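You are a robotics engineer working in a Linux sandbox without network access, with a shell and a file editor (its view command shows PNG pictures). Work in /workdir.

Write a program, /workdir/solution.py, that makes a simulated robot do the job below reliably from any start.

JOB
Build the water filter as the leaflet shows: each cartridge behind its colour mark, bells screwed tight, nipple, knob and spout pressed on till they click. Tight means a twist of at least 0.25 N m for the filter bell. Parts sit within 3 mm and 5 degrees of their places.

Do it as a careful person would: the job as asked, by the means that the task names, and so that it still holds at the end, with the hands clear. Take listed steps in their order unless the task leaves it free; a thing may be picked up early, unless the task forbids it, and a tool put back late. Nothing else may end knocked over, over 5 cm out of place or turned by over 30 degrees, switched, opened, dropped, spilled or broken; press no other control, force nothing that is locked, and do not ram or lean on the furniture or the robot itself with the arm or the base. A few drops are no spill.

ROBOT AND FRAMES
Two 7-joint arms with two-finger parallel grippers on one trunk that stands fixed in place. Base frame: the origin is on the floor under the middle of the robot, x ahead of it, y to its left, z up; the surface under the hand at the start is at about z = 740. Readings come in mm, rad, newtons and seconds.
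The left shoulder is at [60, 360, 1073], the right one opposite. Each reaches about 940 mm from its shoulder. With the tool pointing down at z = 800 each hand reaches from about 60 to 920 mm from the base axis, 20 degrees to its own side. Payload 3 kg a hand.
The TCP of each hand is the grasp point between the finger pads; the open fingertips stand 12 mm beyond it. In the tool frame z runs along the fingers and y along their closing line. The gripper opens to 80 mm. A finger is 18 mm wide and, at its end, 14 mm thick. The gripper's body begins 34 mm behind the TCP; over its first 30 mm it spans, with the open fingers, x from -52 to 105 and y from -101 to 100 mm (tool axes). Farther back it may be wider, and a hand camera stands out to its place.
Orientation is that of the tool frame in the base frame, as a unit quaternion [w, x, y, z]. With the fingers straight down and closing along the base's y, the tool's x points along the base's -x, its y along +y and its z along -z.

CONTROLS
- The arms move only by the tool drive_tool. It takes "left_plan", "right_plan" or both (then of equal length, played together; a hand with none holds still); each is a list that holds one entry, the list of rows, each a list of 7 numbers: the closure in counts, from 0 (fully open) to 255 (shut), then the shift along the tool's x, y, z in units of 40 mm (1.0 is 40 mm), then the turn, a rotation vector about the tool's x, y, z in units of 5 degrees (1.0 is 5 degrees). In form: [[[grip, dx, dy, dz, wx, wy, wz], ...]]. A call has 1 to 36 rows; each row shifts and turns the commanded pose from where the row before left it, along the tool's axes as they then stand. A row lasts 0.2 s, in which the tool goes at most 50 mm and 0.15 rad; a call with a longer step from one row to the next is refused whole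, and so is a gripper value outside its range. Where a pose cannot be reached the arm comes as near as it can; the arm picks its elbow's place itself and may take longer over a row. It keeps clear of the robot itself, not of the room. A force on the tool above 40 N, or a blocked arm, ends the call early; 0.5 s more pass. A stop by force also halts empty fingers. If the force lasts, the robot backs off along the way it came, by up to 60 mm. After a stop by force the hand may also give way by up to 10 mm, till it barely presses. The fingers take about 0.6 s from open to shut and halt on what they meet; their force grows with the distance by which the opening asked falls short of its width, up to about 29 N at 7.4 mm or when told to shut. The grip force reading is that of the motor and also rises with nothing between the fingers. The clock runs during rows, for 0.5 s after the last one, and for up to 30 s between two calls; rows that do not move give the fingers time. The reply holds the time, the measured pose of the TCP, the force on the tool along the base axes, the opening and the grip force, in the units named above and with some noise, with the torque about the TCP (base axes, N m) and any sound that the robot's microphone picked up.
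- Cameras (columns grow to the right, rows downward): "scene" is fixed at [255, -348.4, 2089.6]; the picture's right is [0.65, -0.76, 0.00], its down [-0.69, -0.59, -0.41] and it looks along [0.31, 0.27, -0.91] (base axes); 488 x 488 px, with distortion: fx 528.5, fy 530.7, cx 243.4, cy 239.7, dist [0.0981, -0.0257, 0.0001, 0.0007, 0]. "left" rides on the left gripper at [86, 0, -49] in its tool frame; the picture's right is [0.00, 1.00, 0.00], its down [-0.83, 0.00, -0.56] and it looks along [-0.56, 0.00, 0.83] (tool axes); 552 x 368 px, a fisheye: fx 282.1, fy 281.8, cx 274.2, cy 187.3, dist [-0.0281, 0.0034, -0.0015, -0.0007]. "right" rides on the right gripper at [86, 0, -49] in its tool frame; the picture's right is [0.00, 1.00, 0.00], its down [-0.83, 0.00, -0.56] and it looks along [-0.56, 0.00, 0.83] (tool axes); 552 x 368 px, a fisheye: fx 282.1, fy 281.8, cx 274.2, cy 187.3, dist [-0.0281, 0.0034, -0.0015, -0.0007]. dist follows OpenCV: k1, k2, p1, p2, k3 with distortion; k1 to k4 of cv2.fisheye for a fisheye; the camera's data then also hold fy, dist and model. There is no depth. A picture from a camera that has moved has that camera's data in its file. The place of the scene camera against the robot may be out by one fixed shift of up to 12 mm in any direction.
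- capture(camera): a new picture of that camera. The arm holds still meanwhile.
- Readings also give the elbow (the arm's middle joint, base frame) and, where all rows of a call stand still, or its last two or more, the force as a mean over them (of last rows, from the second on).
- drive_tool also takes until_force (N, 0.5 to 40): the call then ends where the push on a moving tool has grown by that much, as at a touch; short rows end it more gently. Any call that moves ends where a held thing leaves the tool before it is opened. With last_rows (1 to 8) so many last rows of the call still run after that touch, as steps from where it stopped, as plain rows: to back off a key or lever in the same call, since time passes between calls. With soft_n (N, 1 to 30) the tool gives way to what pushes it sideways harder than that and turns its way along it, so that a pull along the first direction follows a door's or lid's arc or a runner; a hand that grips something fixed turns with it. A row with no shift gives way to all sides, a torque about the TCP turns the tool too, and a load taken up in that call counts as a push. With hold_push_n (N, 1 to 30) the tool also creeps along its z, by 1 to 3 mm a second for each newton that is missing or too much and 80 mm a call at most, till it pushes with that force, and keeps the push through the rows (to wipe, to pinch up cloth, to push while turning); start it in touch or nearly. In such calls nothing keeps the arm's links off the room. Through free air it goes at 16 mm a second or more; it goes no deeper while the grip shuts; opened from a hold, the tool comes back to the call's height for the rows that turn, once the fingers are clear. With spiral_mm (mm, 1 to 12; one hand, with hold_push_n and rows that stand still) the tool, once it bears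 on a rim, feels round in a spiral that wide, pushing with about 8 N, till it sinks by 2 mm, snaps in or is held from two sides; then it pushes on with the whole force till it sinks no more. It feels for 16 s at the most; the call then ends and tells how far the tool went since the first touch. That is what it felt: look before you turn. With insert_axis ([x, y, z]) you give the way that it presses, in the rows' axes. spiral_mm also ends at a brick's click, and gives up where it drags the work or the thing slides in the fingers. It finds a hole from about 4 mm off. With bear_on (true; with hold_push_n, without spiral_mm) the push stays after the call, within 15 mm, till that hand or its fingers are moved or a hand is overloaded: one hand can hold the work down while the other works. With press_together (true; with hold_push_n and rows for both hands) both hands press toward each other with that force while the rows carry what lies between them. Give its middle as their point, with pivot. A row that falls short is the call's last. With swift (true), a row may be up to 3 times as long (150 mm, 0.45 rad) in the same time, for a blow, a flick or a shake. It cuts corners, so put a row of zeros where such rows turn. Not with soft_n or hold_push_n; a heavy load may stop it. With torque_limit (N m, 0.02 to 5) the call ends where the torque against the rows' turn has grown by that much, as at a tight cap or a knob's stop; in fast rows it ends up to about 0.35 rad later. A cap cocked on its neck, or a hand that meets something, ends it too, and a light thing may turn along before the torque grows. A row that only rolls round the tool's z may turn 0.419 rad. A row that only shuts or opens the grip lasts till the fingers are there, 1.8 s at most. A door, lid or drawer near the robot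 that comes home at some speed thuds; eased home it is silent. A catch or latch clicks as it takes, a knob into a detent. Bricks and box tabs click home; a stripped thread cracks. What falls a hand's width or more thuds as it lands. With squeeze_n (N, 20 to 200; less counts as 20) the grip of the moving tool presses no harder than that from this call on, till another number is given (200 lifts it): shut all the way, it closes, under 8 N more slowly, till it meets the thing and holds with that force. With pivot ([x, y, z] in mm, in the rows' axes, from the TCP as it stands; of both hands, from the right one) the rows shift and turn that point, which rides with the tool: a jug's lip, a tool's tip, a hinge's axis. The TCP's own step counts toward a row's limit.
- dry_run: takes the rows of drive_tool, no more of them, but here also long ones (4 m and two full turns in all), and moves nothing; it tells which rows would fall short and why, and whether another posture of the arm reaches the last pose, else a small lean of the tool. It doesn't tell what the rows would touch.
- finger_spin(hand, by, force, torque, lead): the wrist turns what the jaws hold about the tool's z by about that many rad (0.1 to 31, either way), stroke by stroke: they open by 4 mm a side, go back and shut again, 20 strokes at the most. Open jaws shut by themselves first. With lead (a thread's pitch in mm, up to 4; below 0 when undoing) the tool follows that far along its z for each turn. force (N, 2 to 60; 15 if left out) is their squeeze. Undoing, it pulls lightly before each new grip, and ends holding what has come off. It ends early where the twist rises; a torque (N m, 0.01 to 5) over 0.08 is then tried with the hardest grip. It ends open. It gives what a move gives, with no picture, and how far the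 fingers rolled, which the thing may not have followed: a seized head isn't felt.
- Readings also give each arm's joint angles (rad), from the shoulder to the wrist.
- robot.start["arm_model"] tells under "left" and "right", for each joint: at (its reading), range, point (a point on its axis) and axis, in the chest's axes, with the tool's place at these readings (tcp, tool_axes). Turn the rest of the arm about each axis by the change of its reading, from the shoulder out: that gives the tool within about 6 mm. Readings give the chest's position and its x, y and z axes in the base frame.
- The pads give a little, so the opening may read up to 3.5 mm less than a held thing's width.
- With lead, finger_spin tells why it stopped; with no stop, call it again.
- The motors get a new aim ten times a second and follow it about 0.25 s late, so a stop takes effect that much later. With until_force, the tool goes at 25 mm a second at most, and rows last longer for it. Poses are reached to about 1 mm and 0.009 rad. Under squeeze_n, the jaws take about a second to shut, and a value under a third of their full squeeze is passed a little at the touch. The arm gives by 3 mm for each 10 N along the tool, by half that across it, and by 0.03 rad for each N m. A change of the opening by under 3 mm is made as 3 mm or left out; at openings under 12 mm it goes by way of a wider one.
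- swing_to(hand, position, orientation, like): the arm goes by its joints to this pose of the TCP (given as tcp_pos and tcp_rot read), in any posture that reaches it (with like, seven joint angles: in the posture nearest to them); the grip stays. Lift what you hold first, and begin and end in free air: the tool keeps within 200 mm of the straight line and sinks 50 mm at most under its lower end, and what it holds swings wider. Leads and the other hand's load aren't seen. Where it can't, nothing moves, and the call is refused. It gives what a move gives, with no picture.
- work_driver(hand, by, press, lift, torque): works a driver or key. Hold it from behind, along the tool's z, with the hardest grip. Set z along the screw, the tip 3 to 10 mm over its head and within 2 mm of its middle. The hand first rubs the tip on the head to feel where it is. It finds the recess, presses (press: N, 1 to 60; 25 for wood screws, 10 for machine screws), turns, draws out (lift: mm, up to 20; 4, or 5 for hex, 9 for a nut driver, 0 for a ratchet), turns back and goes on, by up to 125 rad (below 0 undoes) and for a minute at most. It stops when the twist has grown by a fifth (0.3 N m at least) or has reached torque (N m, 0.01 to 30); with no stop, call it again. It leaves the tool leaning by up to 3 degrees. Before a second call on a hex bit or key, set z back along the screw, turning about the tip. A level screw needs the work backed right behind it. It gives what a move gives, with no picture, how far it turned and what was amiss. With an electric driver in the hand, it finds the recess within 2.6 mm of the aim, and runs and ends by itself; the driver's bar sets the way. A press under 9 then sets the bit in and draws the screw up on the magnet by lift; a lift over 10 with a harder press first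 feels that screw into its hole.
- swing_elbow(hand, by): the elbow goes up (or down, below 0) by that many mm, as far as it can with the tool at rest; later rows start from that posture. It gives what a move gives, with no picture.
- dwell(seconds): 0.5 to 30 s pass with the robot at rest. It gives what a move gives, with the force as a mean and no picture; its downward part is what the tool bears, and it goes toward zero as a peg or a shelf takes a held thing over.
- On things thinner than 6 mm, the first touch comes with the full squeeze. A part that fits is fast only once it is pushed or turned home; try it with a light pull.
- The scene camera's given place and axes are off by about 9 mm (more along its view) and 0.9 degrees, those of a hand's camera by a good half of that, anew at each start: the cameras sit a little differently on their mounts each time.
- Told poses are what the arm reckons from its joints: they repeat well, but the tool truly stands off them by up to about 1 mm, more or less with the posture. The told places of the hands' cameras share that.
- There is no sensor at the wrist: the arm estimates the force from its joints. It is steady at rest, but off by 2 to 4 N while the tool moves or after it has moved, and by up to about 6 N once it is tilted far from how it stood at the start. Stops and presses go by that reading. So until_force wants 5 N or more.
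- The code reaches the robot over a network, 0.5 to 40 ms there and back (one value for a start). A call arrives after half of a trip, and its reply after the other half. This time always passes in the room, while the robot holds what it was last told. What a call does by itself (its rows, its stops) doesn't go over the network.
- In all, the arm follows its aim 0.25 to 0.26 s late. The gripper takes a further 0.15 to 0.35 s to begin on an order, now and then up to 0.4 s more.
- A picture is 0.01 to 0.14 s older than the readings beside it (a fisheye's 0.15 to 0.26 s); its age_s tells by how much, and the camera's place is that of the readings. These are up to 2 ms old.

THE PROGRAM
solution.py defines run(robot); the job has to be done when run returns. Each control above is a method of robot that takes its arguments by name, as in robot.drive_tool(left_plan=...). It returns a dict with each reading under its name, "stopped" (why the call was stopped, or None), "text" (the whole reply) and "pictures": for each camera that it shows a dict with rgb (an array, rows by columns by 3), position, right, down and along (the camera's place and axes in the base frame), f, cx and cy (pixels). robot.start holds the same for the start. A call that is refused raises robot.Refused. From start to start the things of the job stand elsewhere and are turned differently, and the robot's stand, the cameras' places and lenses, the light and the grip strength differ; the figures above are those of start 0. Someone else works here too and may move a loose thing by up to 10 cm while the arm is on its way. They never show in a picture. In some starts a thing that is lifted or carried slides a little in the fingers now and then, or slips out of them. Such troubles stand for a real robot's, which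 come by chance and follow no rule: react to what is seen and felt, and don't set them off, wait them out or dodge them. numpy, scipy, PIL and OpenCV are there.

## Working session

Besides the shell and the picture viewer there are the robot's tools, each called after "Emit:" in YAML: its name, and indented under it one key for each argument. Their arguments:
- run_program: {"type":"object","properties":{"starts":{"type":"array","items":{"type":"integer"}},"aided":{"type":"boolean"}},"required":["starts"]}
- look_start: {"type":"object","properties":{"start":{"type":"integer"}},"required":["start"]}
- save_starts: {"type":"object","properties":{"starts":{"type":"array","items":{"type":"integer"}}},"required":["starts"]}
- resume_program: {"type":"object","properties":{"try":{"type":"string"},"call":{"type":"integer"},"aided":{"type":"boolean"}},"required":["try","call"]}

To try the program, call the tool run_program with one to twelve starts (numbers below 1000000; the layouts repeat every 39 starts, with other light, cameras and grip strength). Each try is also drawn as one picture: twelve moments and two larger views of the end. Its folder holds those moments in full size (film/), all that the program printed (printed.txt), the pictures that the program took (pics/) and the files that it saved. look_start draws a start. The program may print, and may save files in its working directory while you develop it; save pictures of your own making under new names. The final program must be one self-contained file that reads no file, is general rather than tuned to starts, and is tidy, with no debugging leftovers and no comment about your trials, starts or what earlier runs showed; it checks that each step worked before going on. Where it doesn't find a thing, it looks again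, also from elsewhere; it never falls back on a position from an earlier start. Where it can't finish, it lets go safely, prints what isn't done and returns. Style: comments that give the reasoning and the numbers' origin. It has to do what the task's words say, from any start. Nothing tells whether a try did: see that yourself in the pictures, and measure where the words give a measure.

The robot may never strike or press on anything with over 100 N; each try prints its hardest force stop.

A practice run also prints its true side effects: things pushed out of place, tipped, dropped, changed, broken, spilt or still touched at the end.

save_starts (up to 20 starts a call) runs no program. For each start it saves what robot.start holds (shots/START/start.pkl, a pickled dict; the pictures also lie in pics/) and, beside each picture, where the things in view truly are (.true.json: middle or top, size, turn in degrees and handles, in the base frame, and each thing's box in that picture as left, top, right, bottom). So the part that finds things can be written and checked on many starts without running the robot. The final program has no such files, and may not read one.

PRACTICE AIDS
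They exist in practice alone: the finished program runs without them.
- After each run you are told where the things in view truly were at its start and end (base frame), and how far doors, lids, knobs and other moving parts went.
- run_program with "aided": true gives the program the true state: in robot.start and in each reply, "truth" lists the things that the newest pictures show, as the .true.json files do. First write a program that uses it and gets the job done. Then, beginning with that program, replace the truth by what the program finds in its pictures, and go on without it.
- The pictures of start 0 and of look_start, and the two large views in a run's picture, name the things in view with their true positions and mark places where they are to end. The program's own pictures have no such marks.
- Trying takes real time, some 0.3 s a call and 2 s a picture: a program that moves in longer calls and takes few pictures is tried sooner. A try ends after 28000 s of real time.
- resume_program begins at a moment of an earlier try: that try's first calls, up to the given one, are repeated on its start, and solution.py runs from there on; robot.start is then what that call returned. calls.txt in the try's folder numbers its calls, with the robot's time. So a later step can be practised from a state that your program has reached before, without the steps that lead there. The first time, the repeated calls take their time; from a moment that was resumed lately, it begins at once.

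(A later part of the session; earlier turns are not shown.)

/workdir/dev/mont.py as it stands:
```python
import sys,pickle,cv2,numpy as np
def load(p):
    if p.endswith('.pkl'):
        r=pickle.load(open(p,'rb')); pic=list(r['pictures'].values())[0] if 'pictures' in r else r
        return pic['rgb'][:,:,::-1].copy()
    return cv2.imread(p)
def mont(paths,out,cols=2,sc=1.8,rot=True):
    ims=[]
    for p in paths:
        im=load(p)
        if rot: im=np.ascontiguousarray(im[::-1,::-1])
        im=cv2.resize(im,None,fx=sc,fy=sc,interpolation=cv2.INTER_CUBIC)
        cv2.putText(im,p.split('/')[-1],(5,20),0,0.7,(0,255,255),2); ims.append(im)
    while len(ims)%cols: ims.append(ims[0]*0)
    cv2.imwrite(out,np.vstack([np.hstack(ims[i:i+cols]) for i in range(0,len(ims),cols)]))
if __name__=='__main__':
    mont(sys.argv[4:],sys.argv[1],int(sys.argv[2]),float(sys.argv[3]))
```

View /workdir/v/a.png

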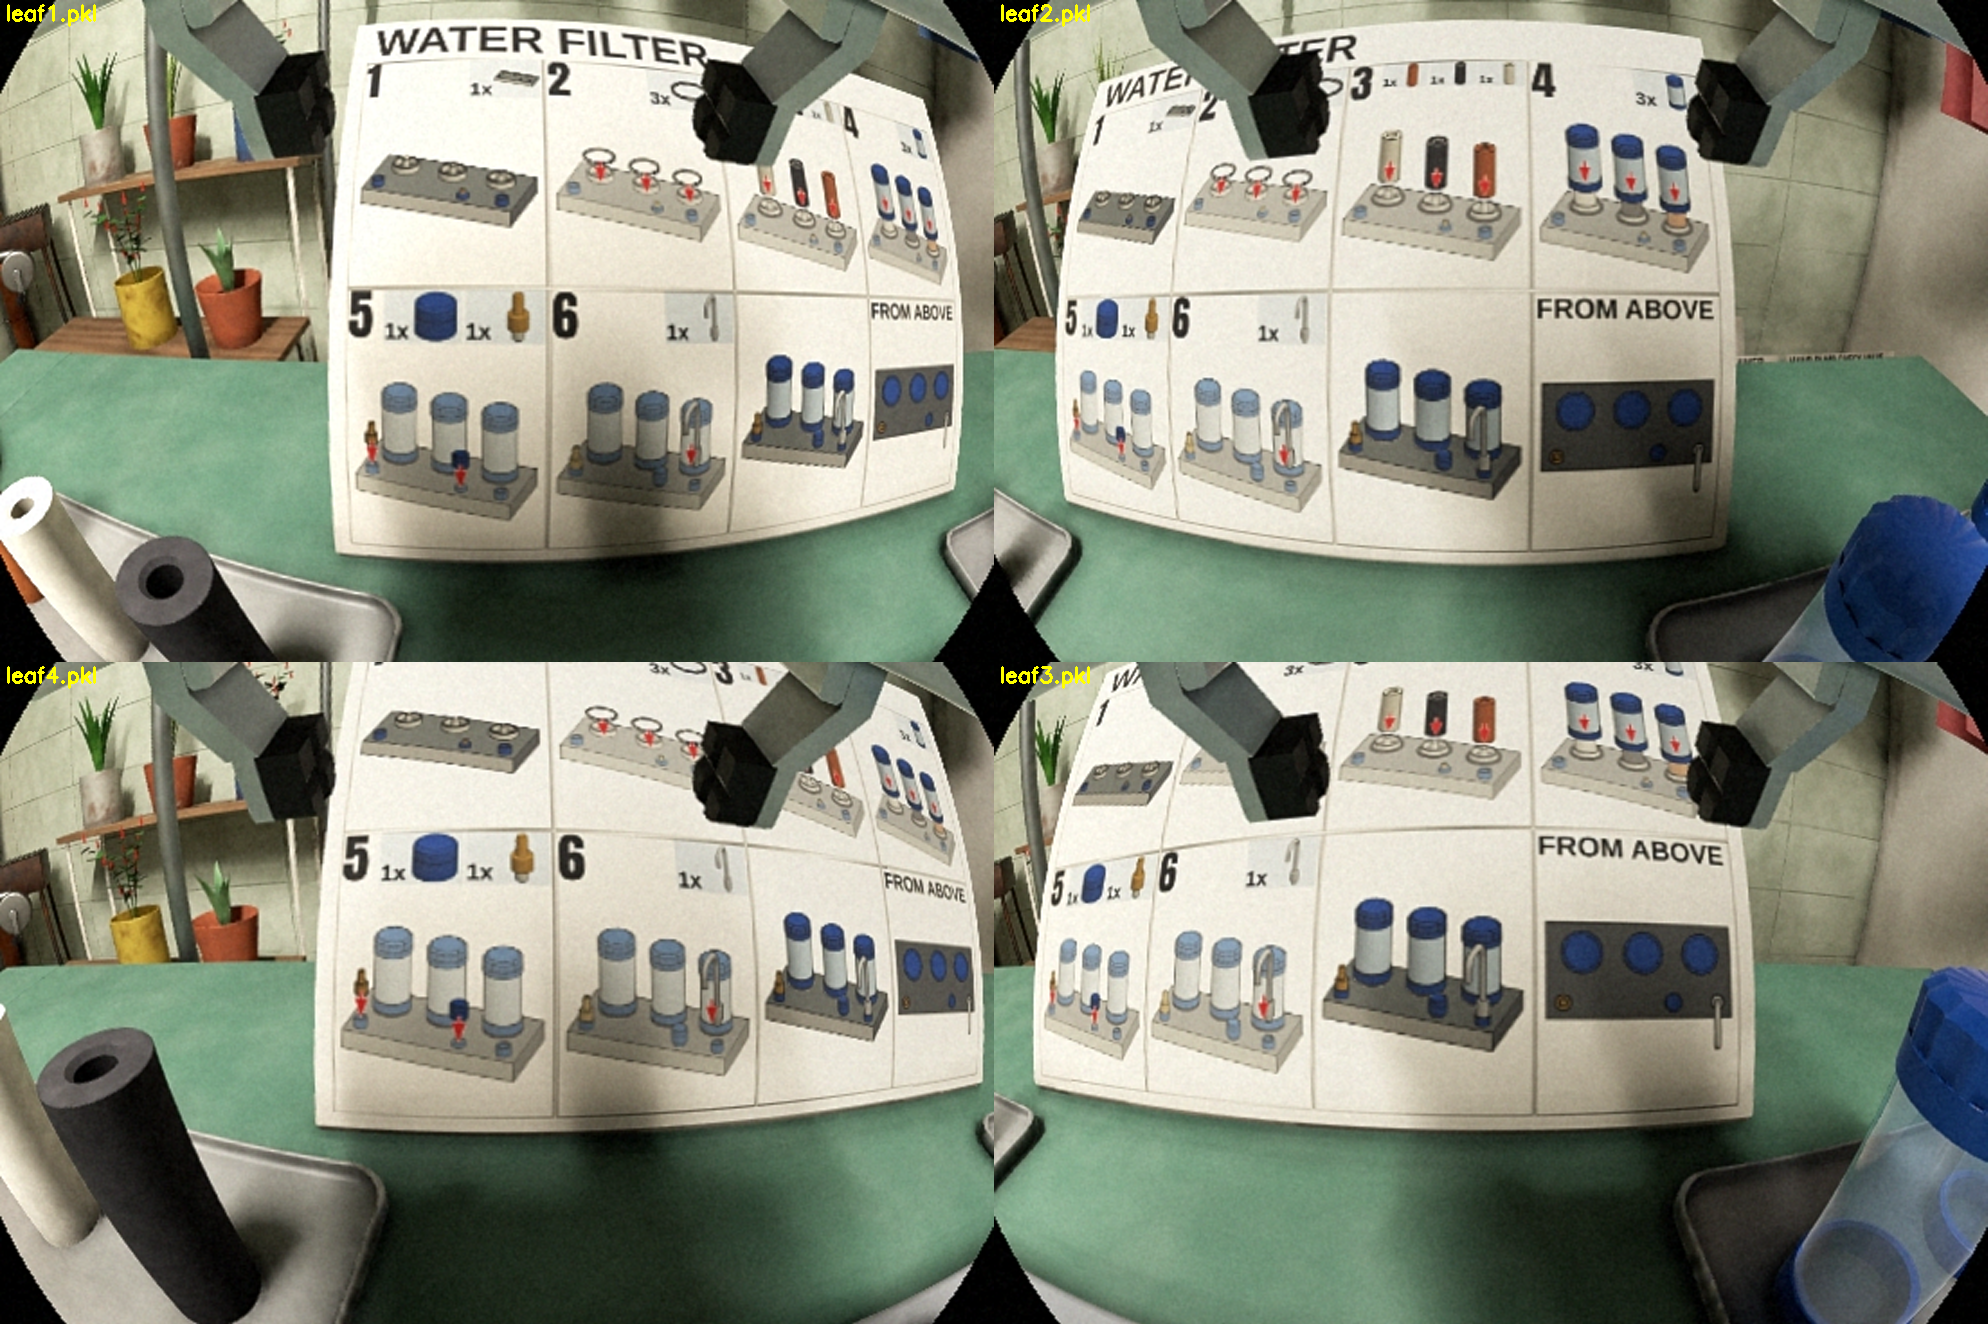

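View /workdir/v/b.png

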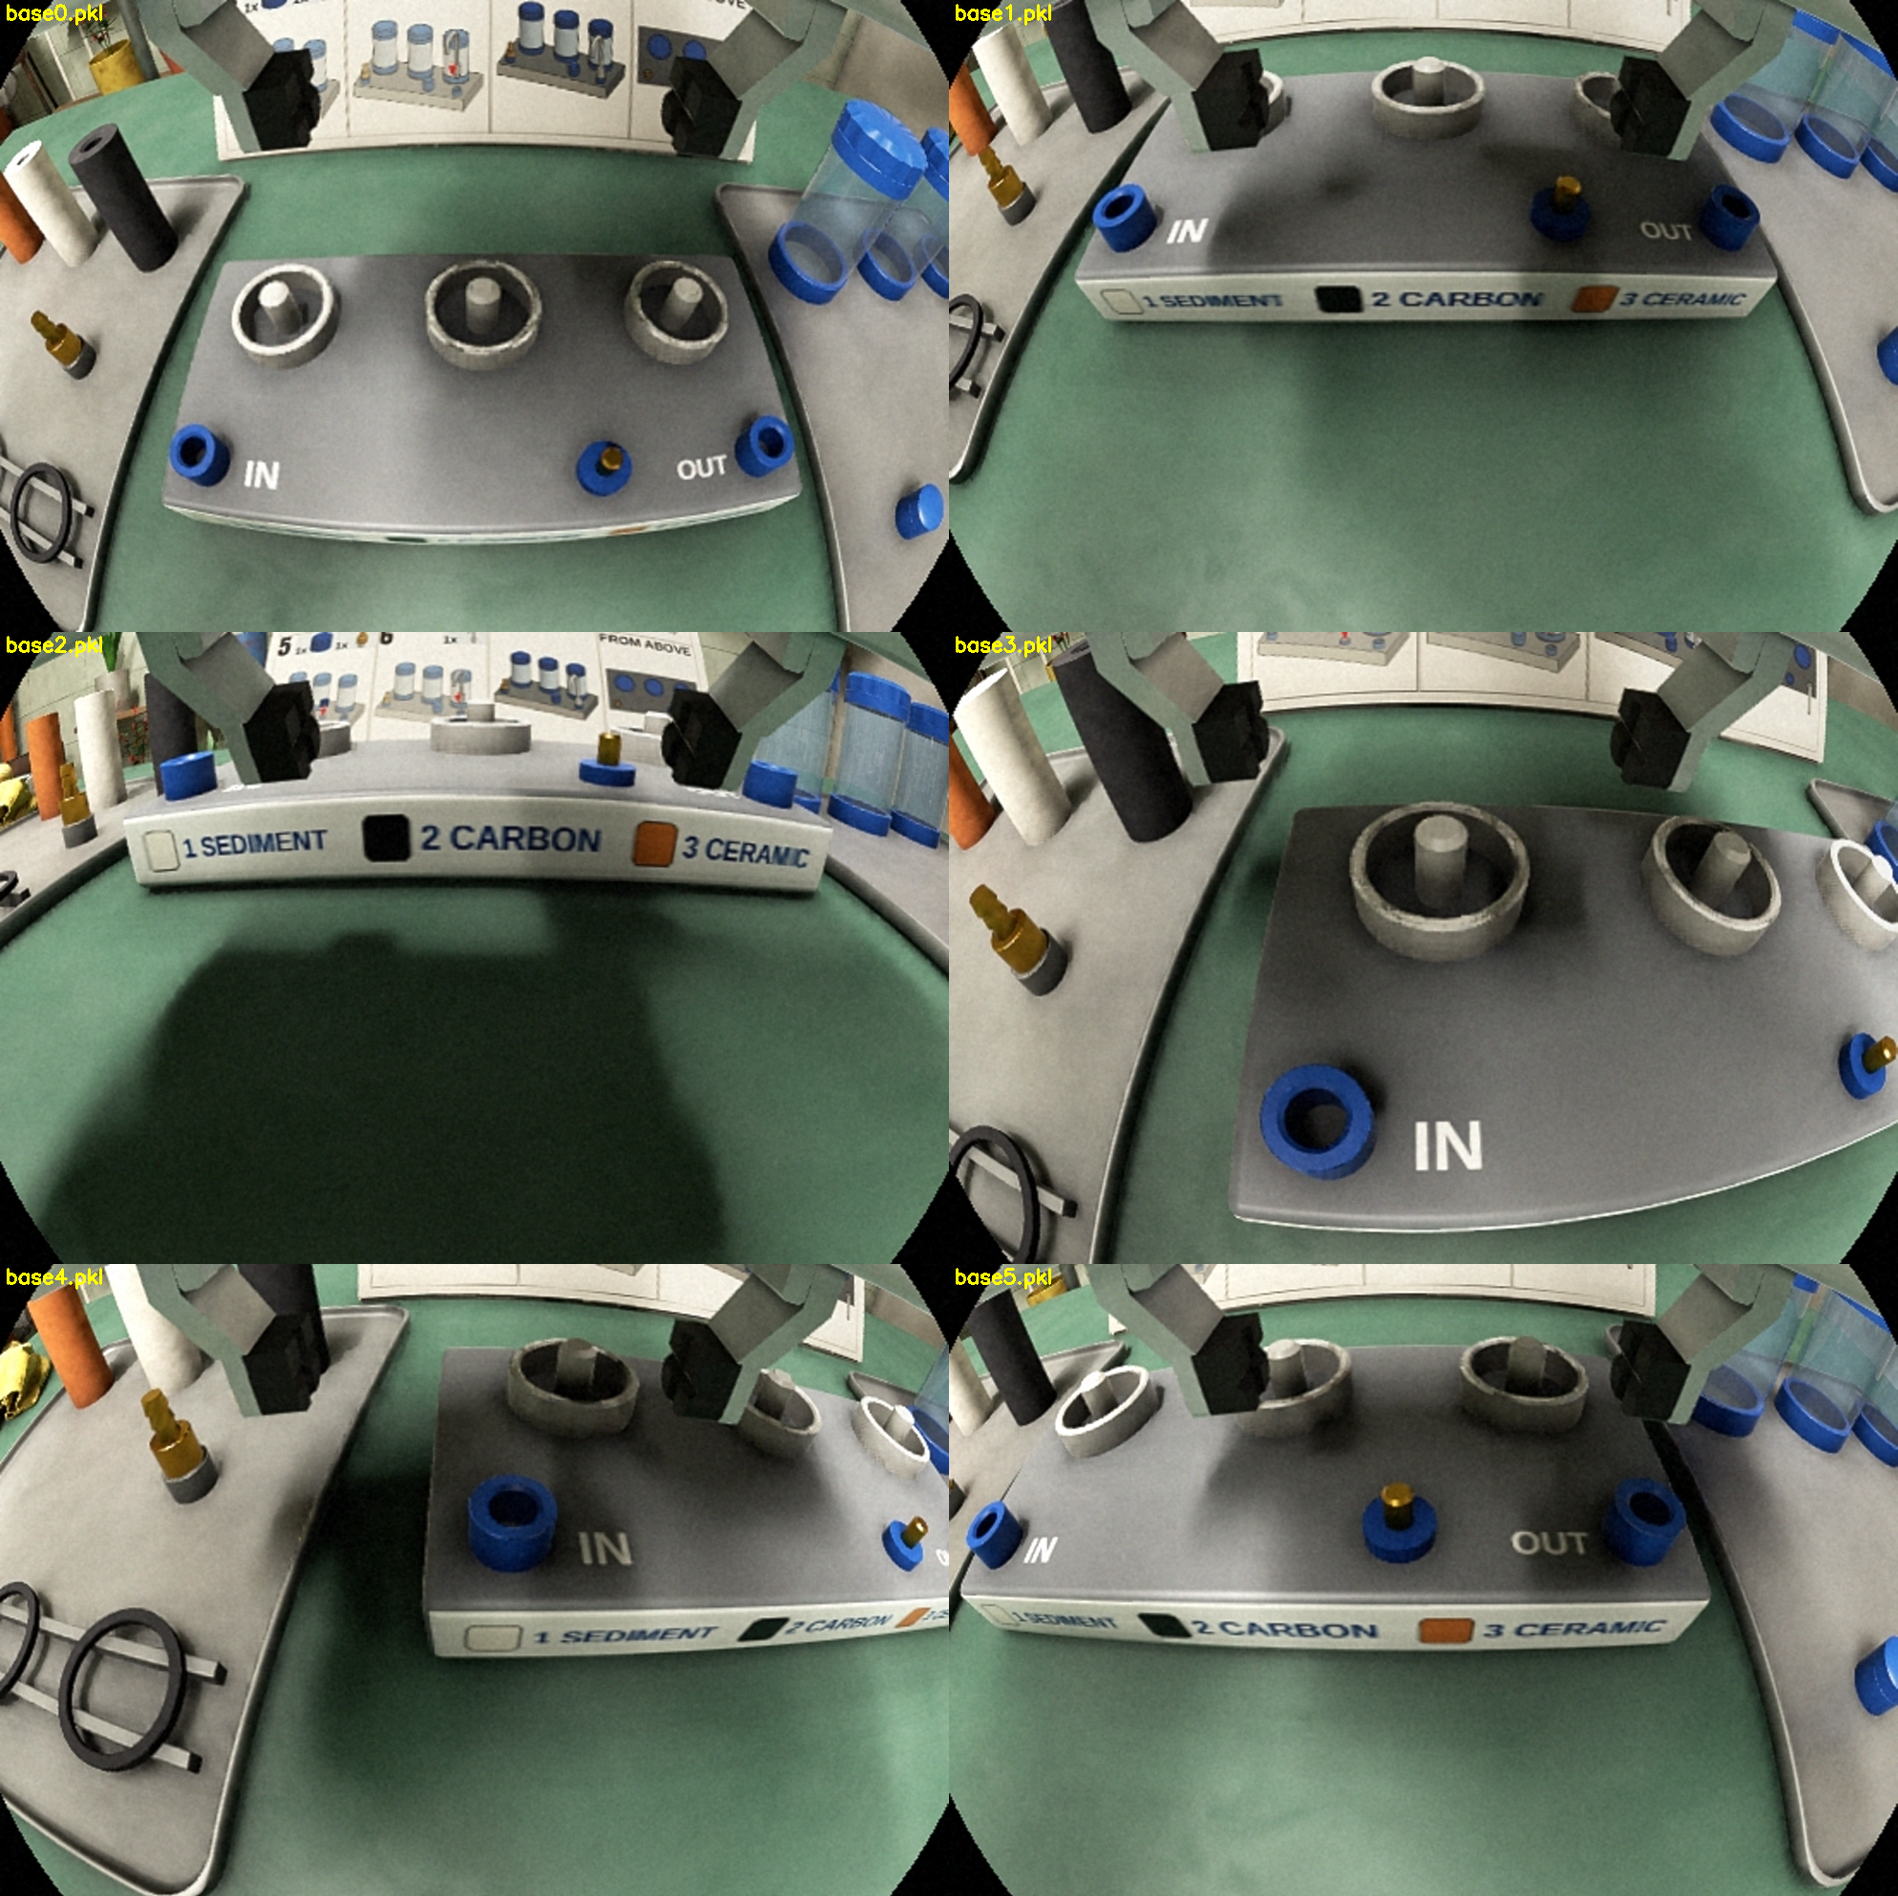

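View /workdir/v/c.png

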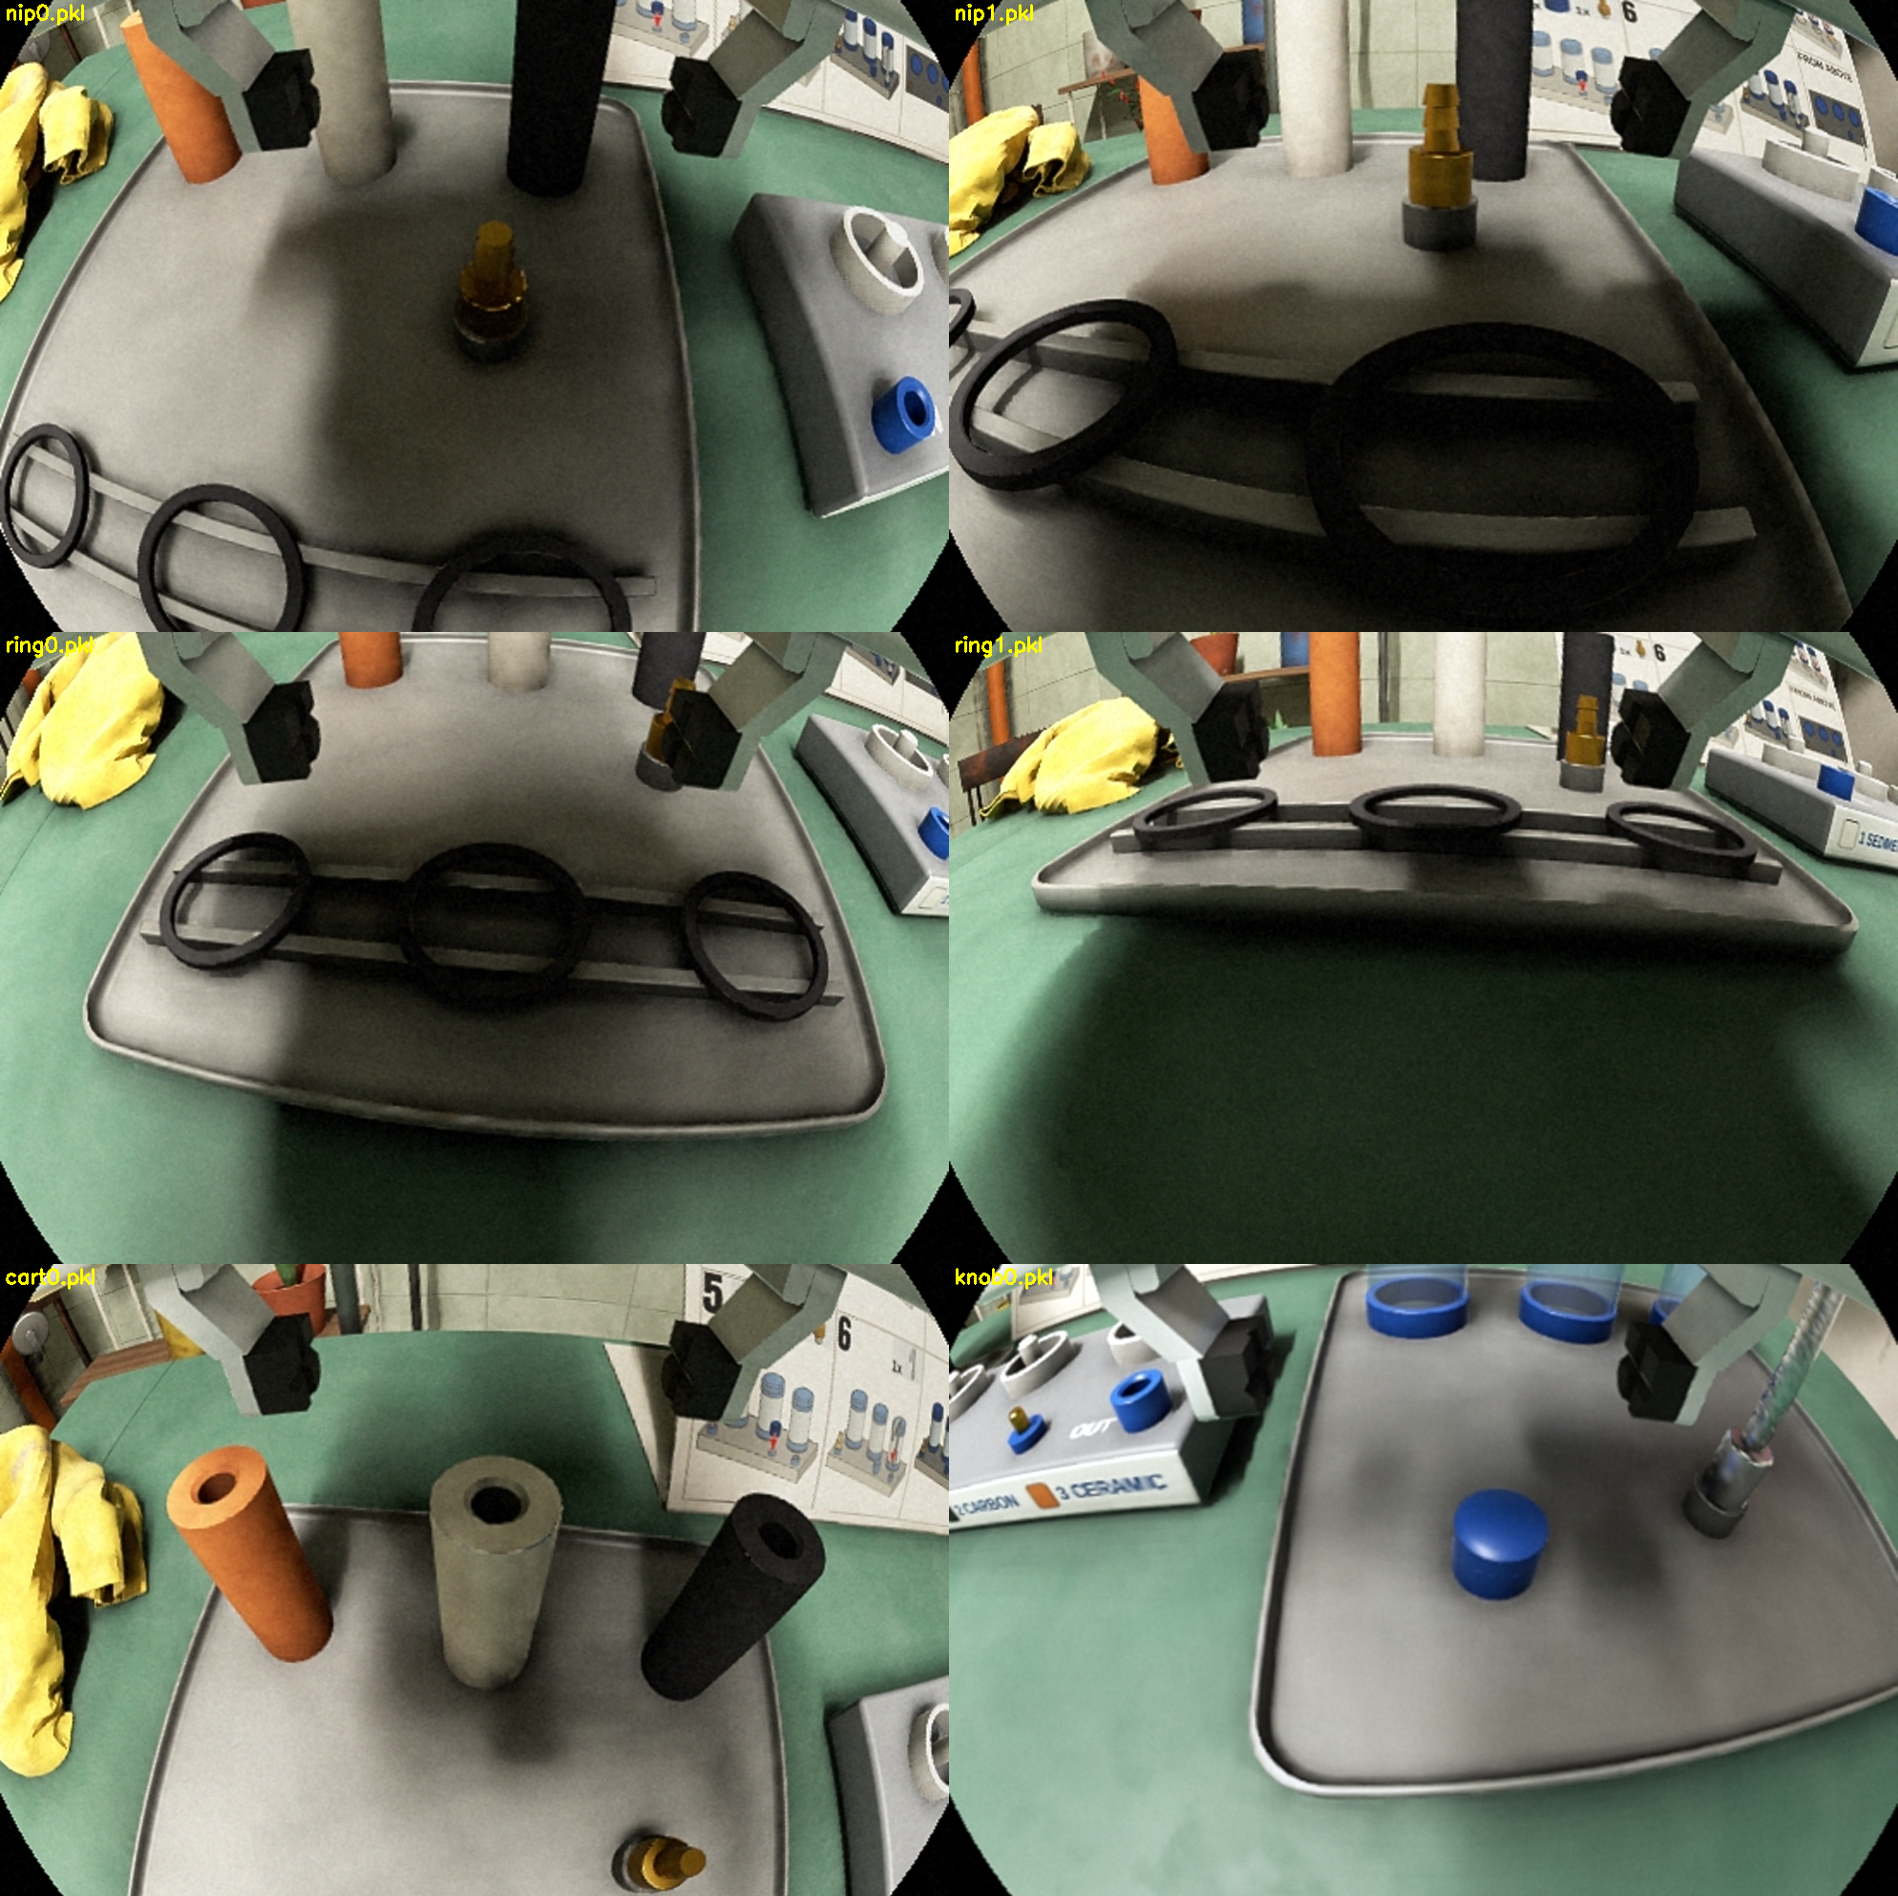

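View /workdir/v/d.png

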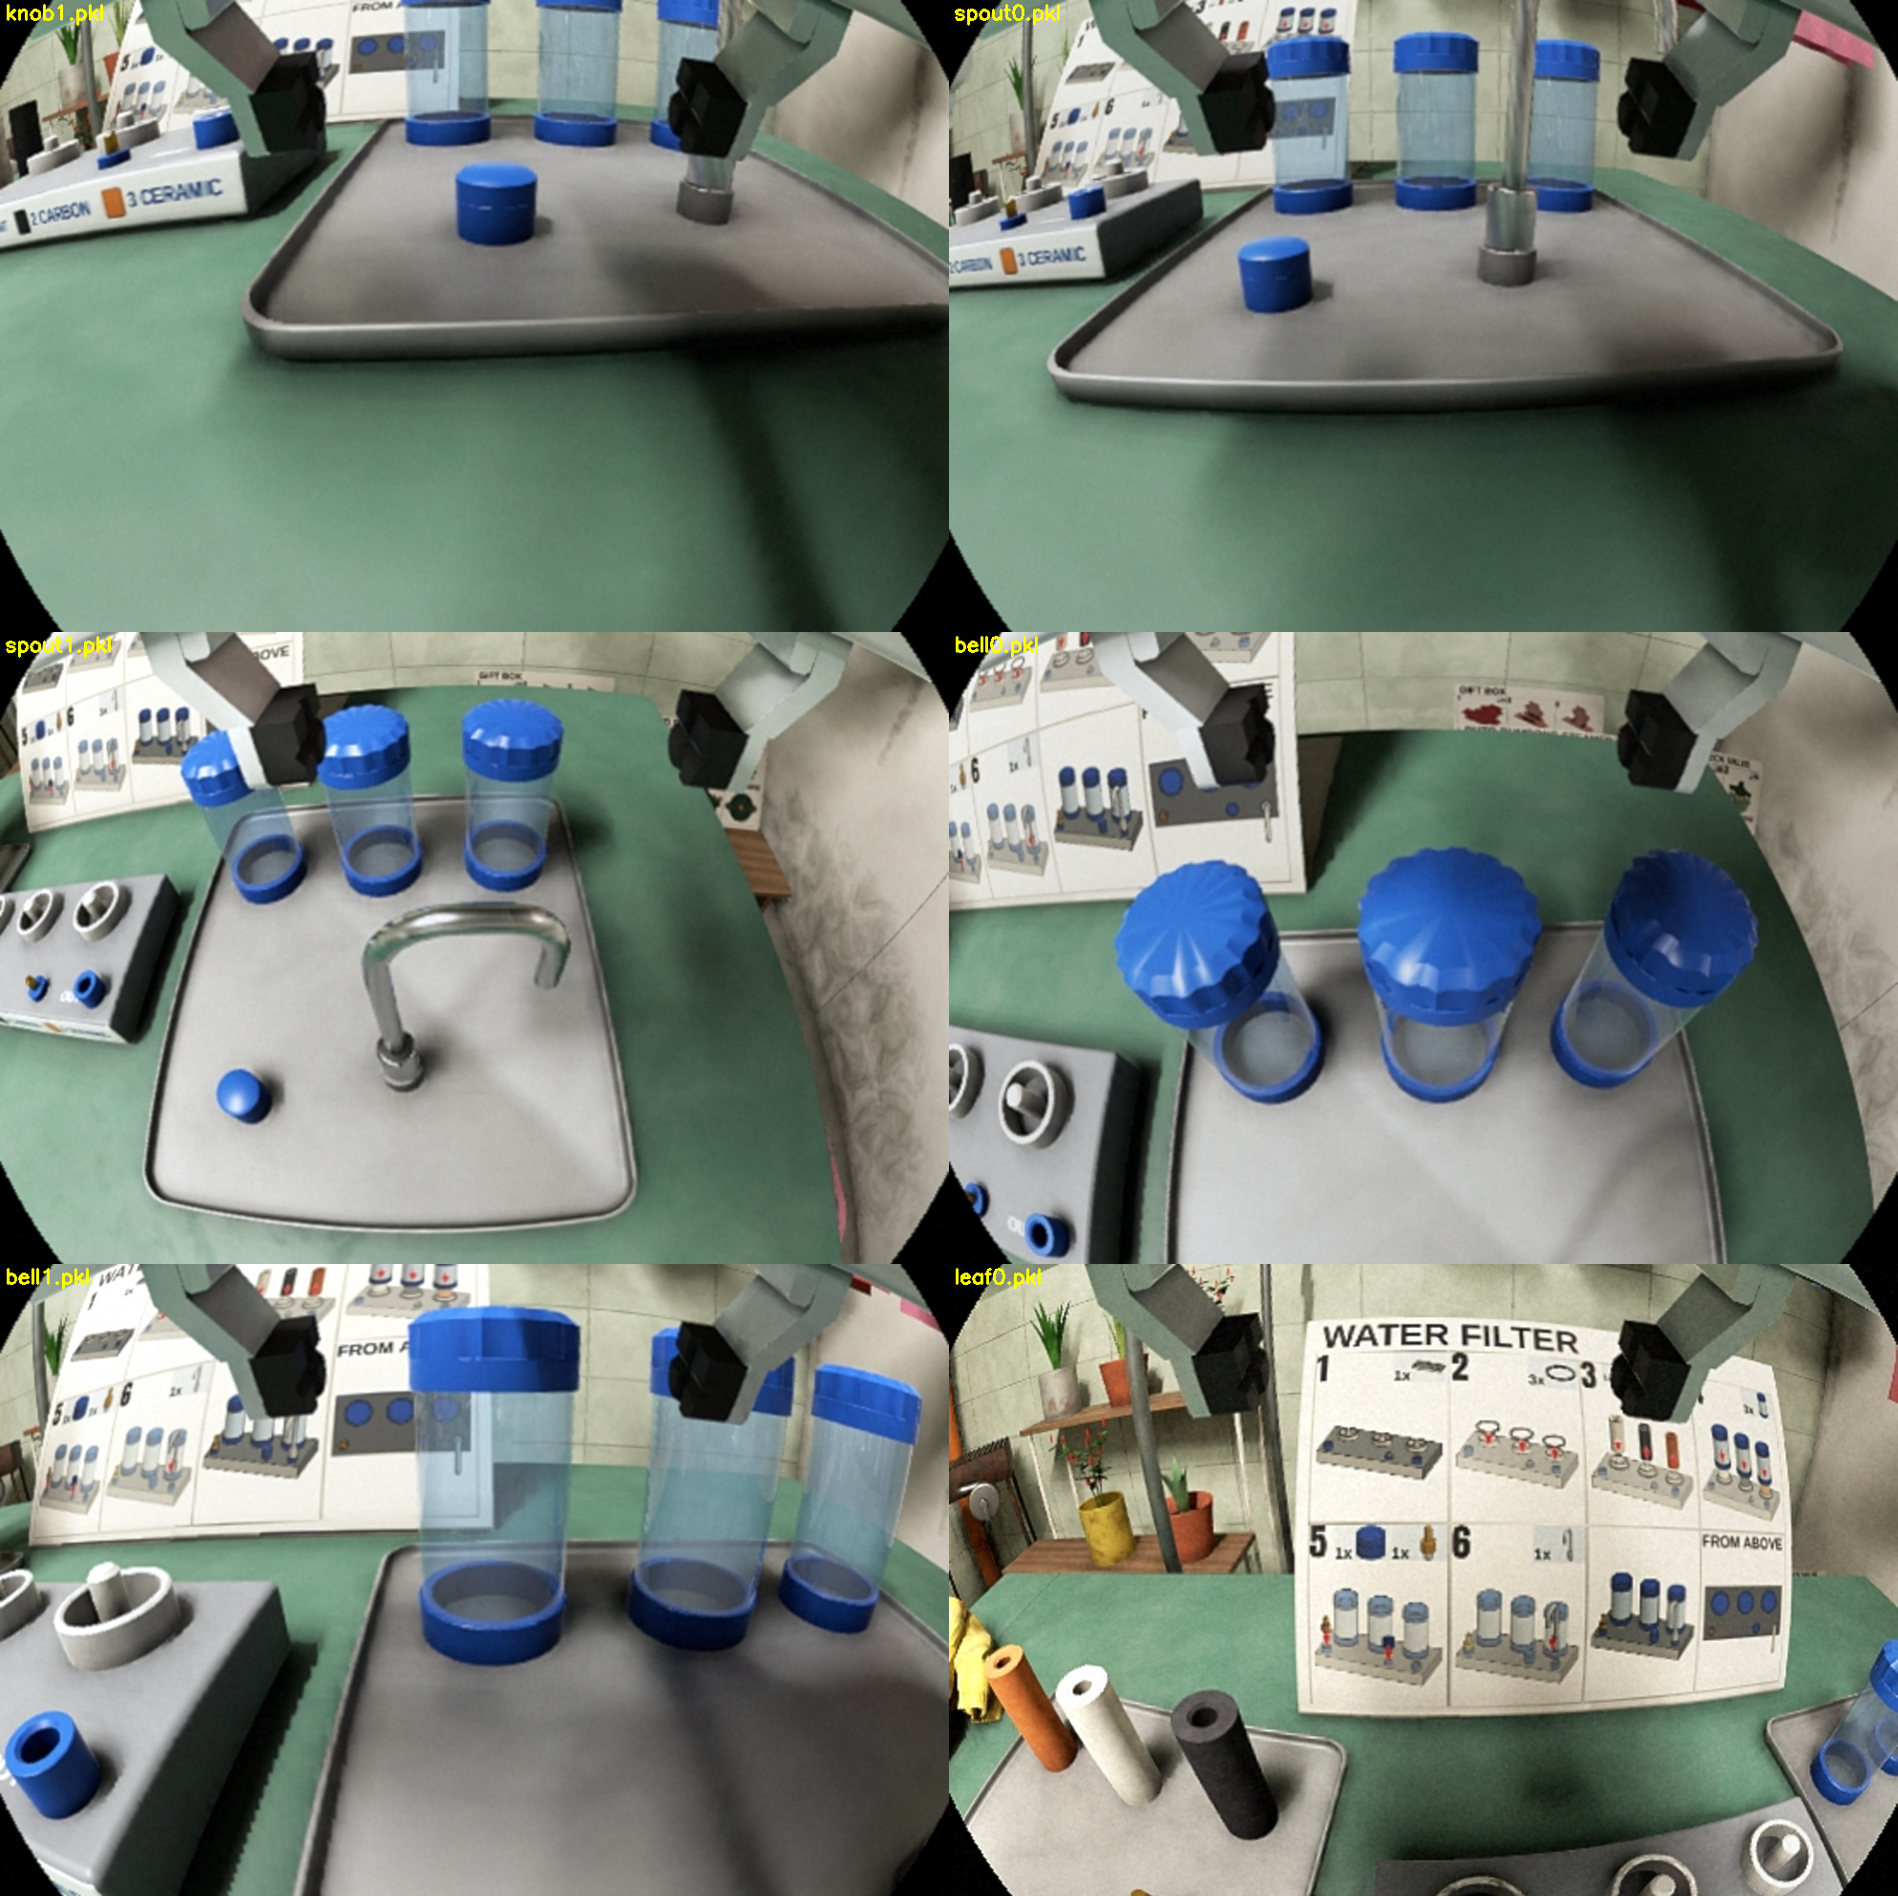

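```bash
cd /workdir; cat > dev/geo.py <<'E'
import numpy as np, cv2, pickle, json
from scipy.spatial.transform import Rotation as Rot
np.set_printoptions(suppress=True,precision=2,linewidth=200)
def loadpic(p):
    if p.endswith('.pkl'):
        r=pickle.load(open(p,'rb')); return list(r['pictures'].values())[0]
    d=json.load(open(p[:-4]+'.json')); d['rgb']=cv2.imread(p)[:,:,::-1].copy(); return d
class Cam:
    def __init__(s,pic,corr=np.zeros(6)):
        s.pic=pic; s.rgb=pic['rgb']
        R=np.array([pic['right'],pic['down'],pic['along']]).T
        u,_,vt=np.linalg.svd(R); s.R0=u@vt; s.p0=np.array(pic['position'],float)
        s.f=np.array([pic['f'],pic['fy']]); s.c=np.array([pic['cx'],pic['cy']]); s.k=np.array(pic['dist'])
        s.set(corr)
    def set(s,corr):
        s.p=s.p0+s.R0@corr[:3]; s.R=s.R0@Rot.from_rotvec(np.radians(corr[3:6])).as_matrix(); return s
    def proj(s,P):
        X=(np.asarray(P,float)-s.p)@s.R; r=np.hypot(X[...,0],X[...,1])+1e-9; t=np.arctan2(r,X[...,2]); t2=t*t
        td=t*(1+t2*(s.k[0]+t2*(s.k[1]+t2*(s.k[2]+t2*s.k[3]))))
        return X[...,:2]*(td/r)[...,None]*s.f+s.c
    def ray(s,uv):
        m=(np.asarray(uv,float)-s.c)/s.f; td=np.linalg.norm(m,axis=-1)+1e-9; t=td.copy()
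        for _ in range(8):
            t2=t*t; t=td/(1+t2*(s.k[0]+t2*(s.k[1]+t2*(s.k[2]+t2*s.k[3]))))
        return np.concatenate([m*(np.sin(t)/td)[...,None],np.cos(t)[...,None]],-1)@s.R.T
    def plane(s,uv,z):
        d=s.ray(uv); return s.p+d*((z-s.p[2])/d[...,2])[...,None]
E
python3 - <<'E'
import sys; sys.path.insert(0,'/workdir/dev')
from geo import *
r=pickle.load(open('/workdir/runs/003_start0/base0.pkl','rb'))
print(r['text'],r['taken']); print(r['truth'][:3] if isinstance(r['truth'],list) else r['truth'])
for s in range(0,39,4):
    st=pickle.load(open(f'/workdir/shots/{s}/start.pkl','rb'))
    print([(p['f'],p['cx'],p['cy'],p['dist'][0],p['age_s']) for k,p in st['pictures'].items() if k!='scene'])
c=Cam(loadpic('/workdir/runs/003_start0/base0.pkl'))
k=1988/1932/1.8
def px(x,y): return np.array([551.5-x*k,367.5-y*k])
a=np.radians(-89);M=np.array([[np.cos(a),np.sin(a)],[-np.sin(a),np.cos(a)]])
for n,x,y,z in [('sp1',280,298,798),('sp2',491,292,798),('sp3',697,294,798),('in',197,456,784),('out',785,447,784),('stem',623,464,790),('c1',229,266,770),('c2',748,261,770),('c3',165,512,770),('c4',818,499,770)]:
    P=c.plane(px(x,y),z); print(n,M@(P[:2]-[667,-27]))
E
```

```text
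taken 
[{'name': 'filter base', 'centre': [667.0, -27.0, 769.0], 'size': [270.0, 130.0, 58.0], 'yaw': -89.0, 'tilt': 0, 'foot_top_z': [740.0, 798.0]}, {'name': 'seal ring', 'centre': [598.0, 386.0, 754.0], 'size': [58.0, 58.0, 4.0], 'yaw': -96.0, 'tilt': 0, 'foot_top_z': [752.0, 756.0]}, {'name': 'sediment cartridge', 'centre': [776.0, 279.0, 792.0], 'size': [36.0, 36.0, 96.0], 'yaw': -96.0, 'tilt': 0, 'foot_top_z': [744.0, 840.0]}]
[(282.1, 274.2, 187.3, np.float64(-0.0281), 0.221), (282.1, 274.2, 187.3, np.float64(-0.0281), 0.162)]
[(282.1, 274.2, 187.3, np.float64(-0.0281), 0.167), (282.1, 274.2, 187.3, np.float64(-0.0281), 0.194)]
[(282.1, 274.2, 187.3, np.float64(-0.0281), 0.159), (282.1, 274.2, 187.3, np.float64(-0.0281), 0.232)]
[(282.1, 274.2, 187.3, np.float64(-0.0281), 0.178), (282.1, 274.2, 187.3, np.float64(-0.0281), 0.201)]
[(282.1, 274.2, 187.3, np.float64(-0.0281), 0.179), (282.1, 274.2, 187.3, np.float64(-0.0281), 0.206)]
[(282.1, 274.2, 187.3, np.float64(-0.0281), 0.192), (282.1, 274.2, 187.3, np.float64(-0.0281), 0.232)]
[(282.1, 274.2, 187.3, np.float64(-0.0281), 0.249), (282.1, 274.2, 187.3, np.float64(-0.0281), 0.172)]
[(282.1, 274.2, 187.3, np.float64(-0.0281), 0.191), (282.1, 274.2, 187.3, np.float64(-0.0281), 0.224)]
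[(282.1, 274.2, 187.3, np.float64(-0.0281), 0.183), (282.1, 274.2, 187.3, np.float64(-0.0281), 0.215)]
[(282.1, 274.2, 187.3, np.float64(-0.0281), 0.189), (282.1, 274.2, 187.3, np.float64(-0.0281), 0.21)]
sp1 [-83.64  26.51]
sp2 [ 1.71 26.91]
sp3 [85.68 24.81]
in [-113.98  -38.31]
out [116.26 -39.81]
stem [ 44.81 -40.43]
c1 [-135.81   70.26]
c2 [140.55  67.65]
c3 [-135.61  -61.19]
c4 [138.3  -61.93]
```

```bash
cd /workdir; cat > dev/crop.py <<'E'
import sys,cv2,numpy as np
sys.path.insert(0,'/workdir/dev')
from mont import load
def crop(p,x0,y0,w,h,sc,gam=1.0):
    im=np.ascontiguousarray(load(p)[::-1,::-1])[y0:y0+h,x0:x0+w]
    im=(255*(im/255.)**gam).astype(np.uint8)
    return cv2.resize(im,None,fx=sc,fy=sc,interpolation=cv2.INTER_CUBIC)
E
python3 - <<'E'
import sys; sys.path.insert(0,'/workdir/dev')
from crop import *
D='/workdir/runs/003_start0/'
a=[crop(D+'base3.pkl',225,85,125,125,3,.7),crop(D+'base2.pkl',235,0,165,125,3,.9)[:,:375*1+120],crop(D+'base5.pkl',225,100,85,125,3,.7)]
b=[crop(D+'nip1.pkl',240,35,125,125,3,.6),crop(D+'spout0.pkl',280,70,125,125,3,.8),crop(D+'leaf1.pkl',205,155,125,125,3,1)]
cv2.imwrite('/workdir/v/a.png',np.vstack([np.hstack(a),np.hstack(b)]))
E
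```

```text
(no output)
```

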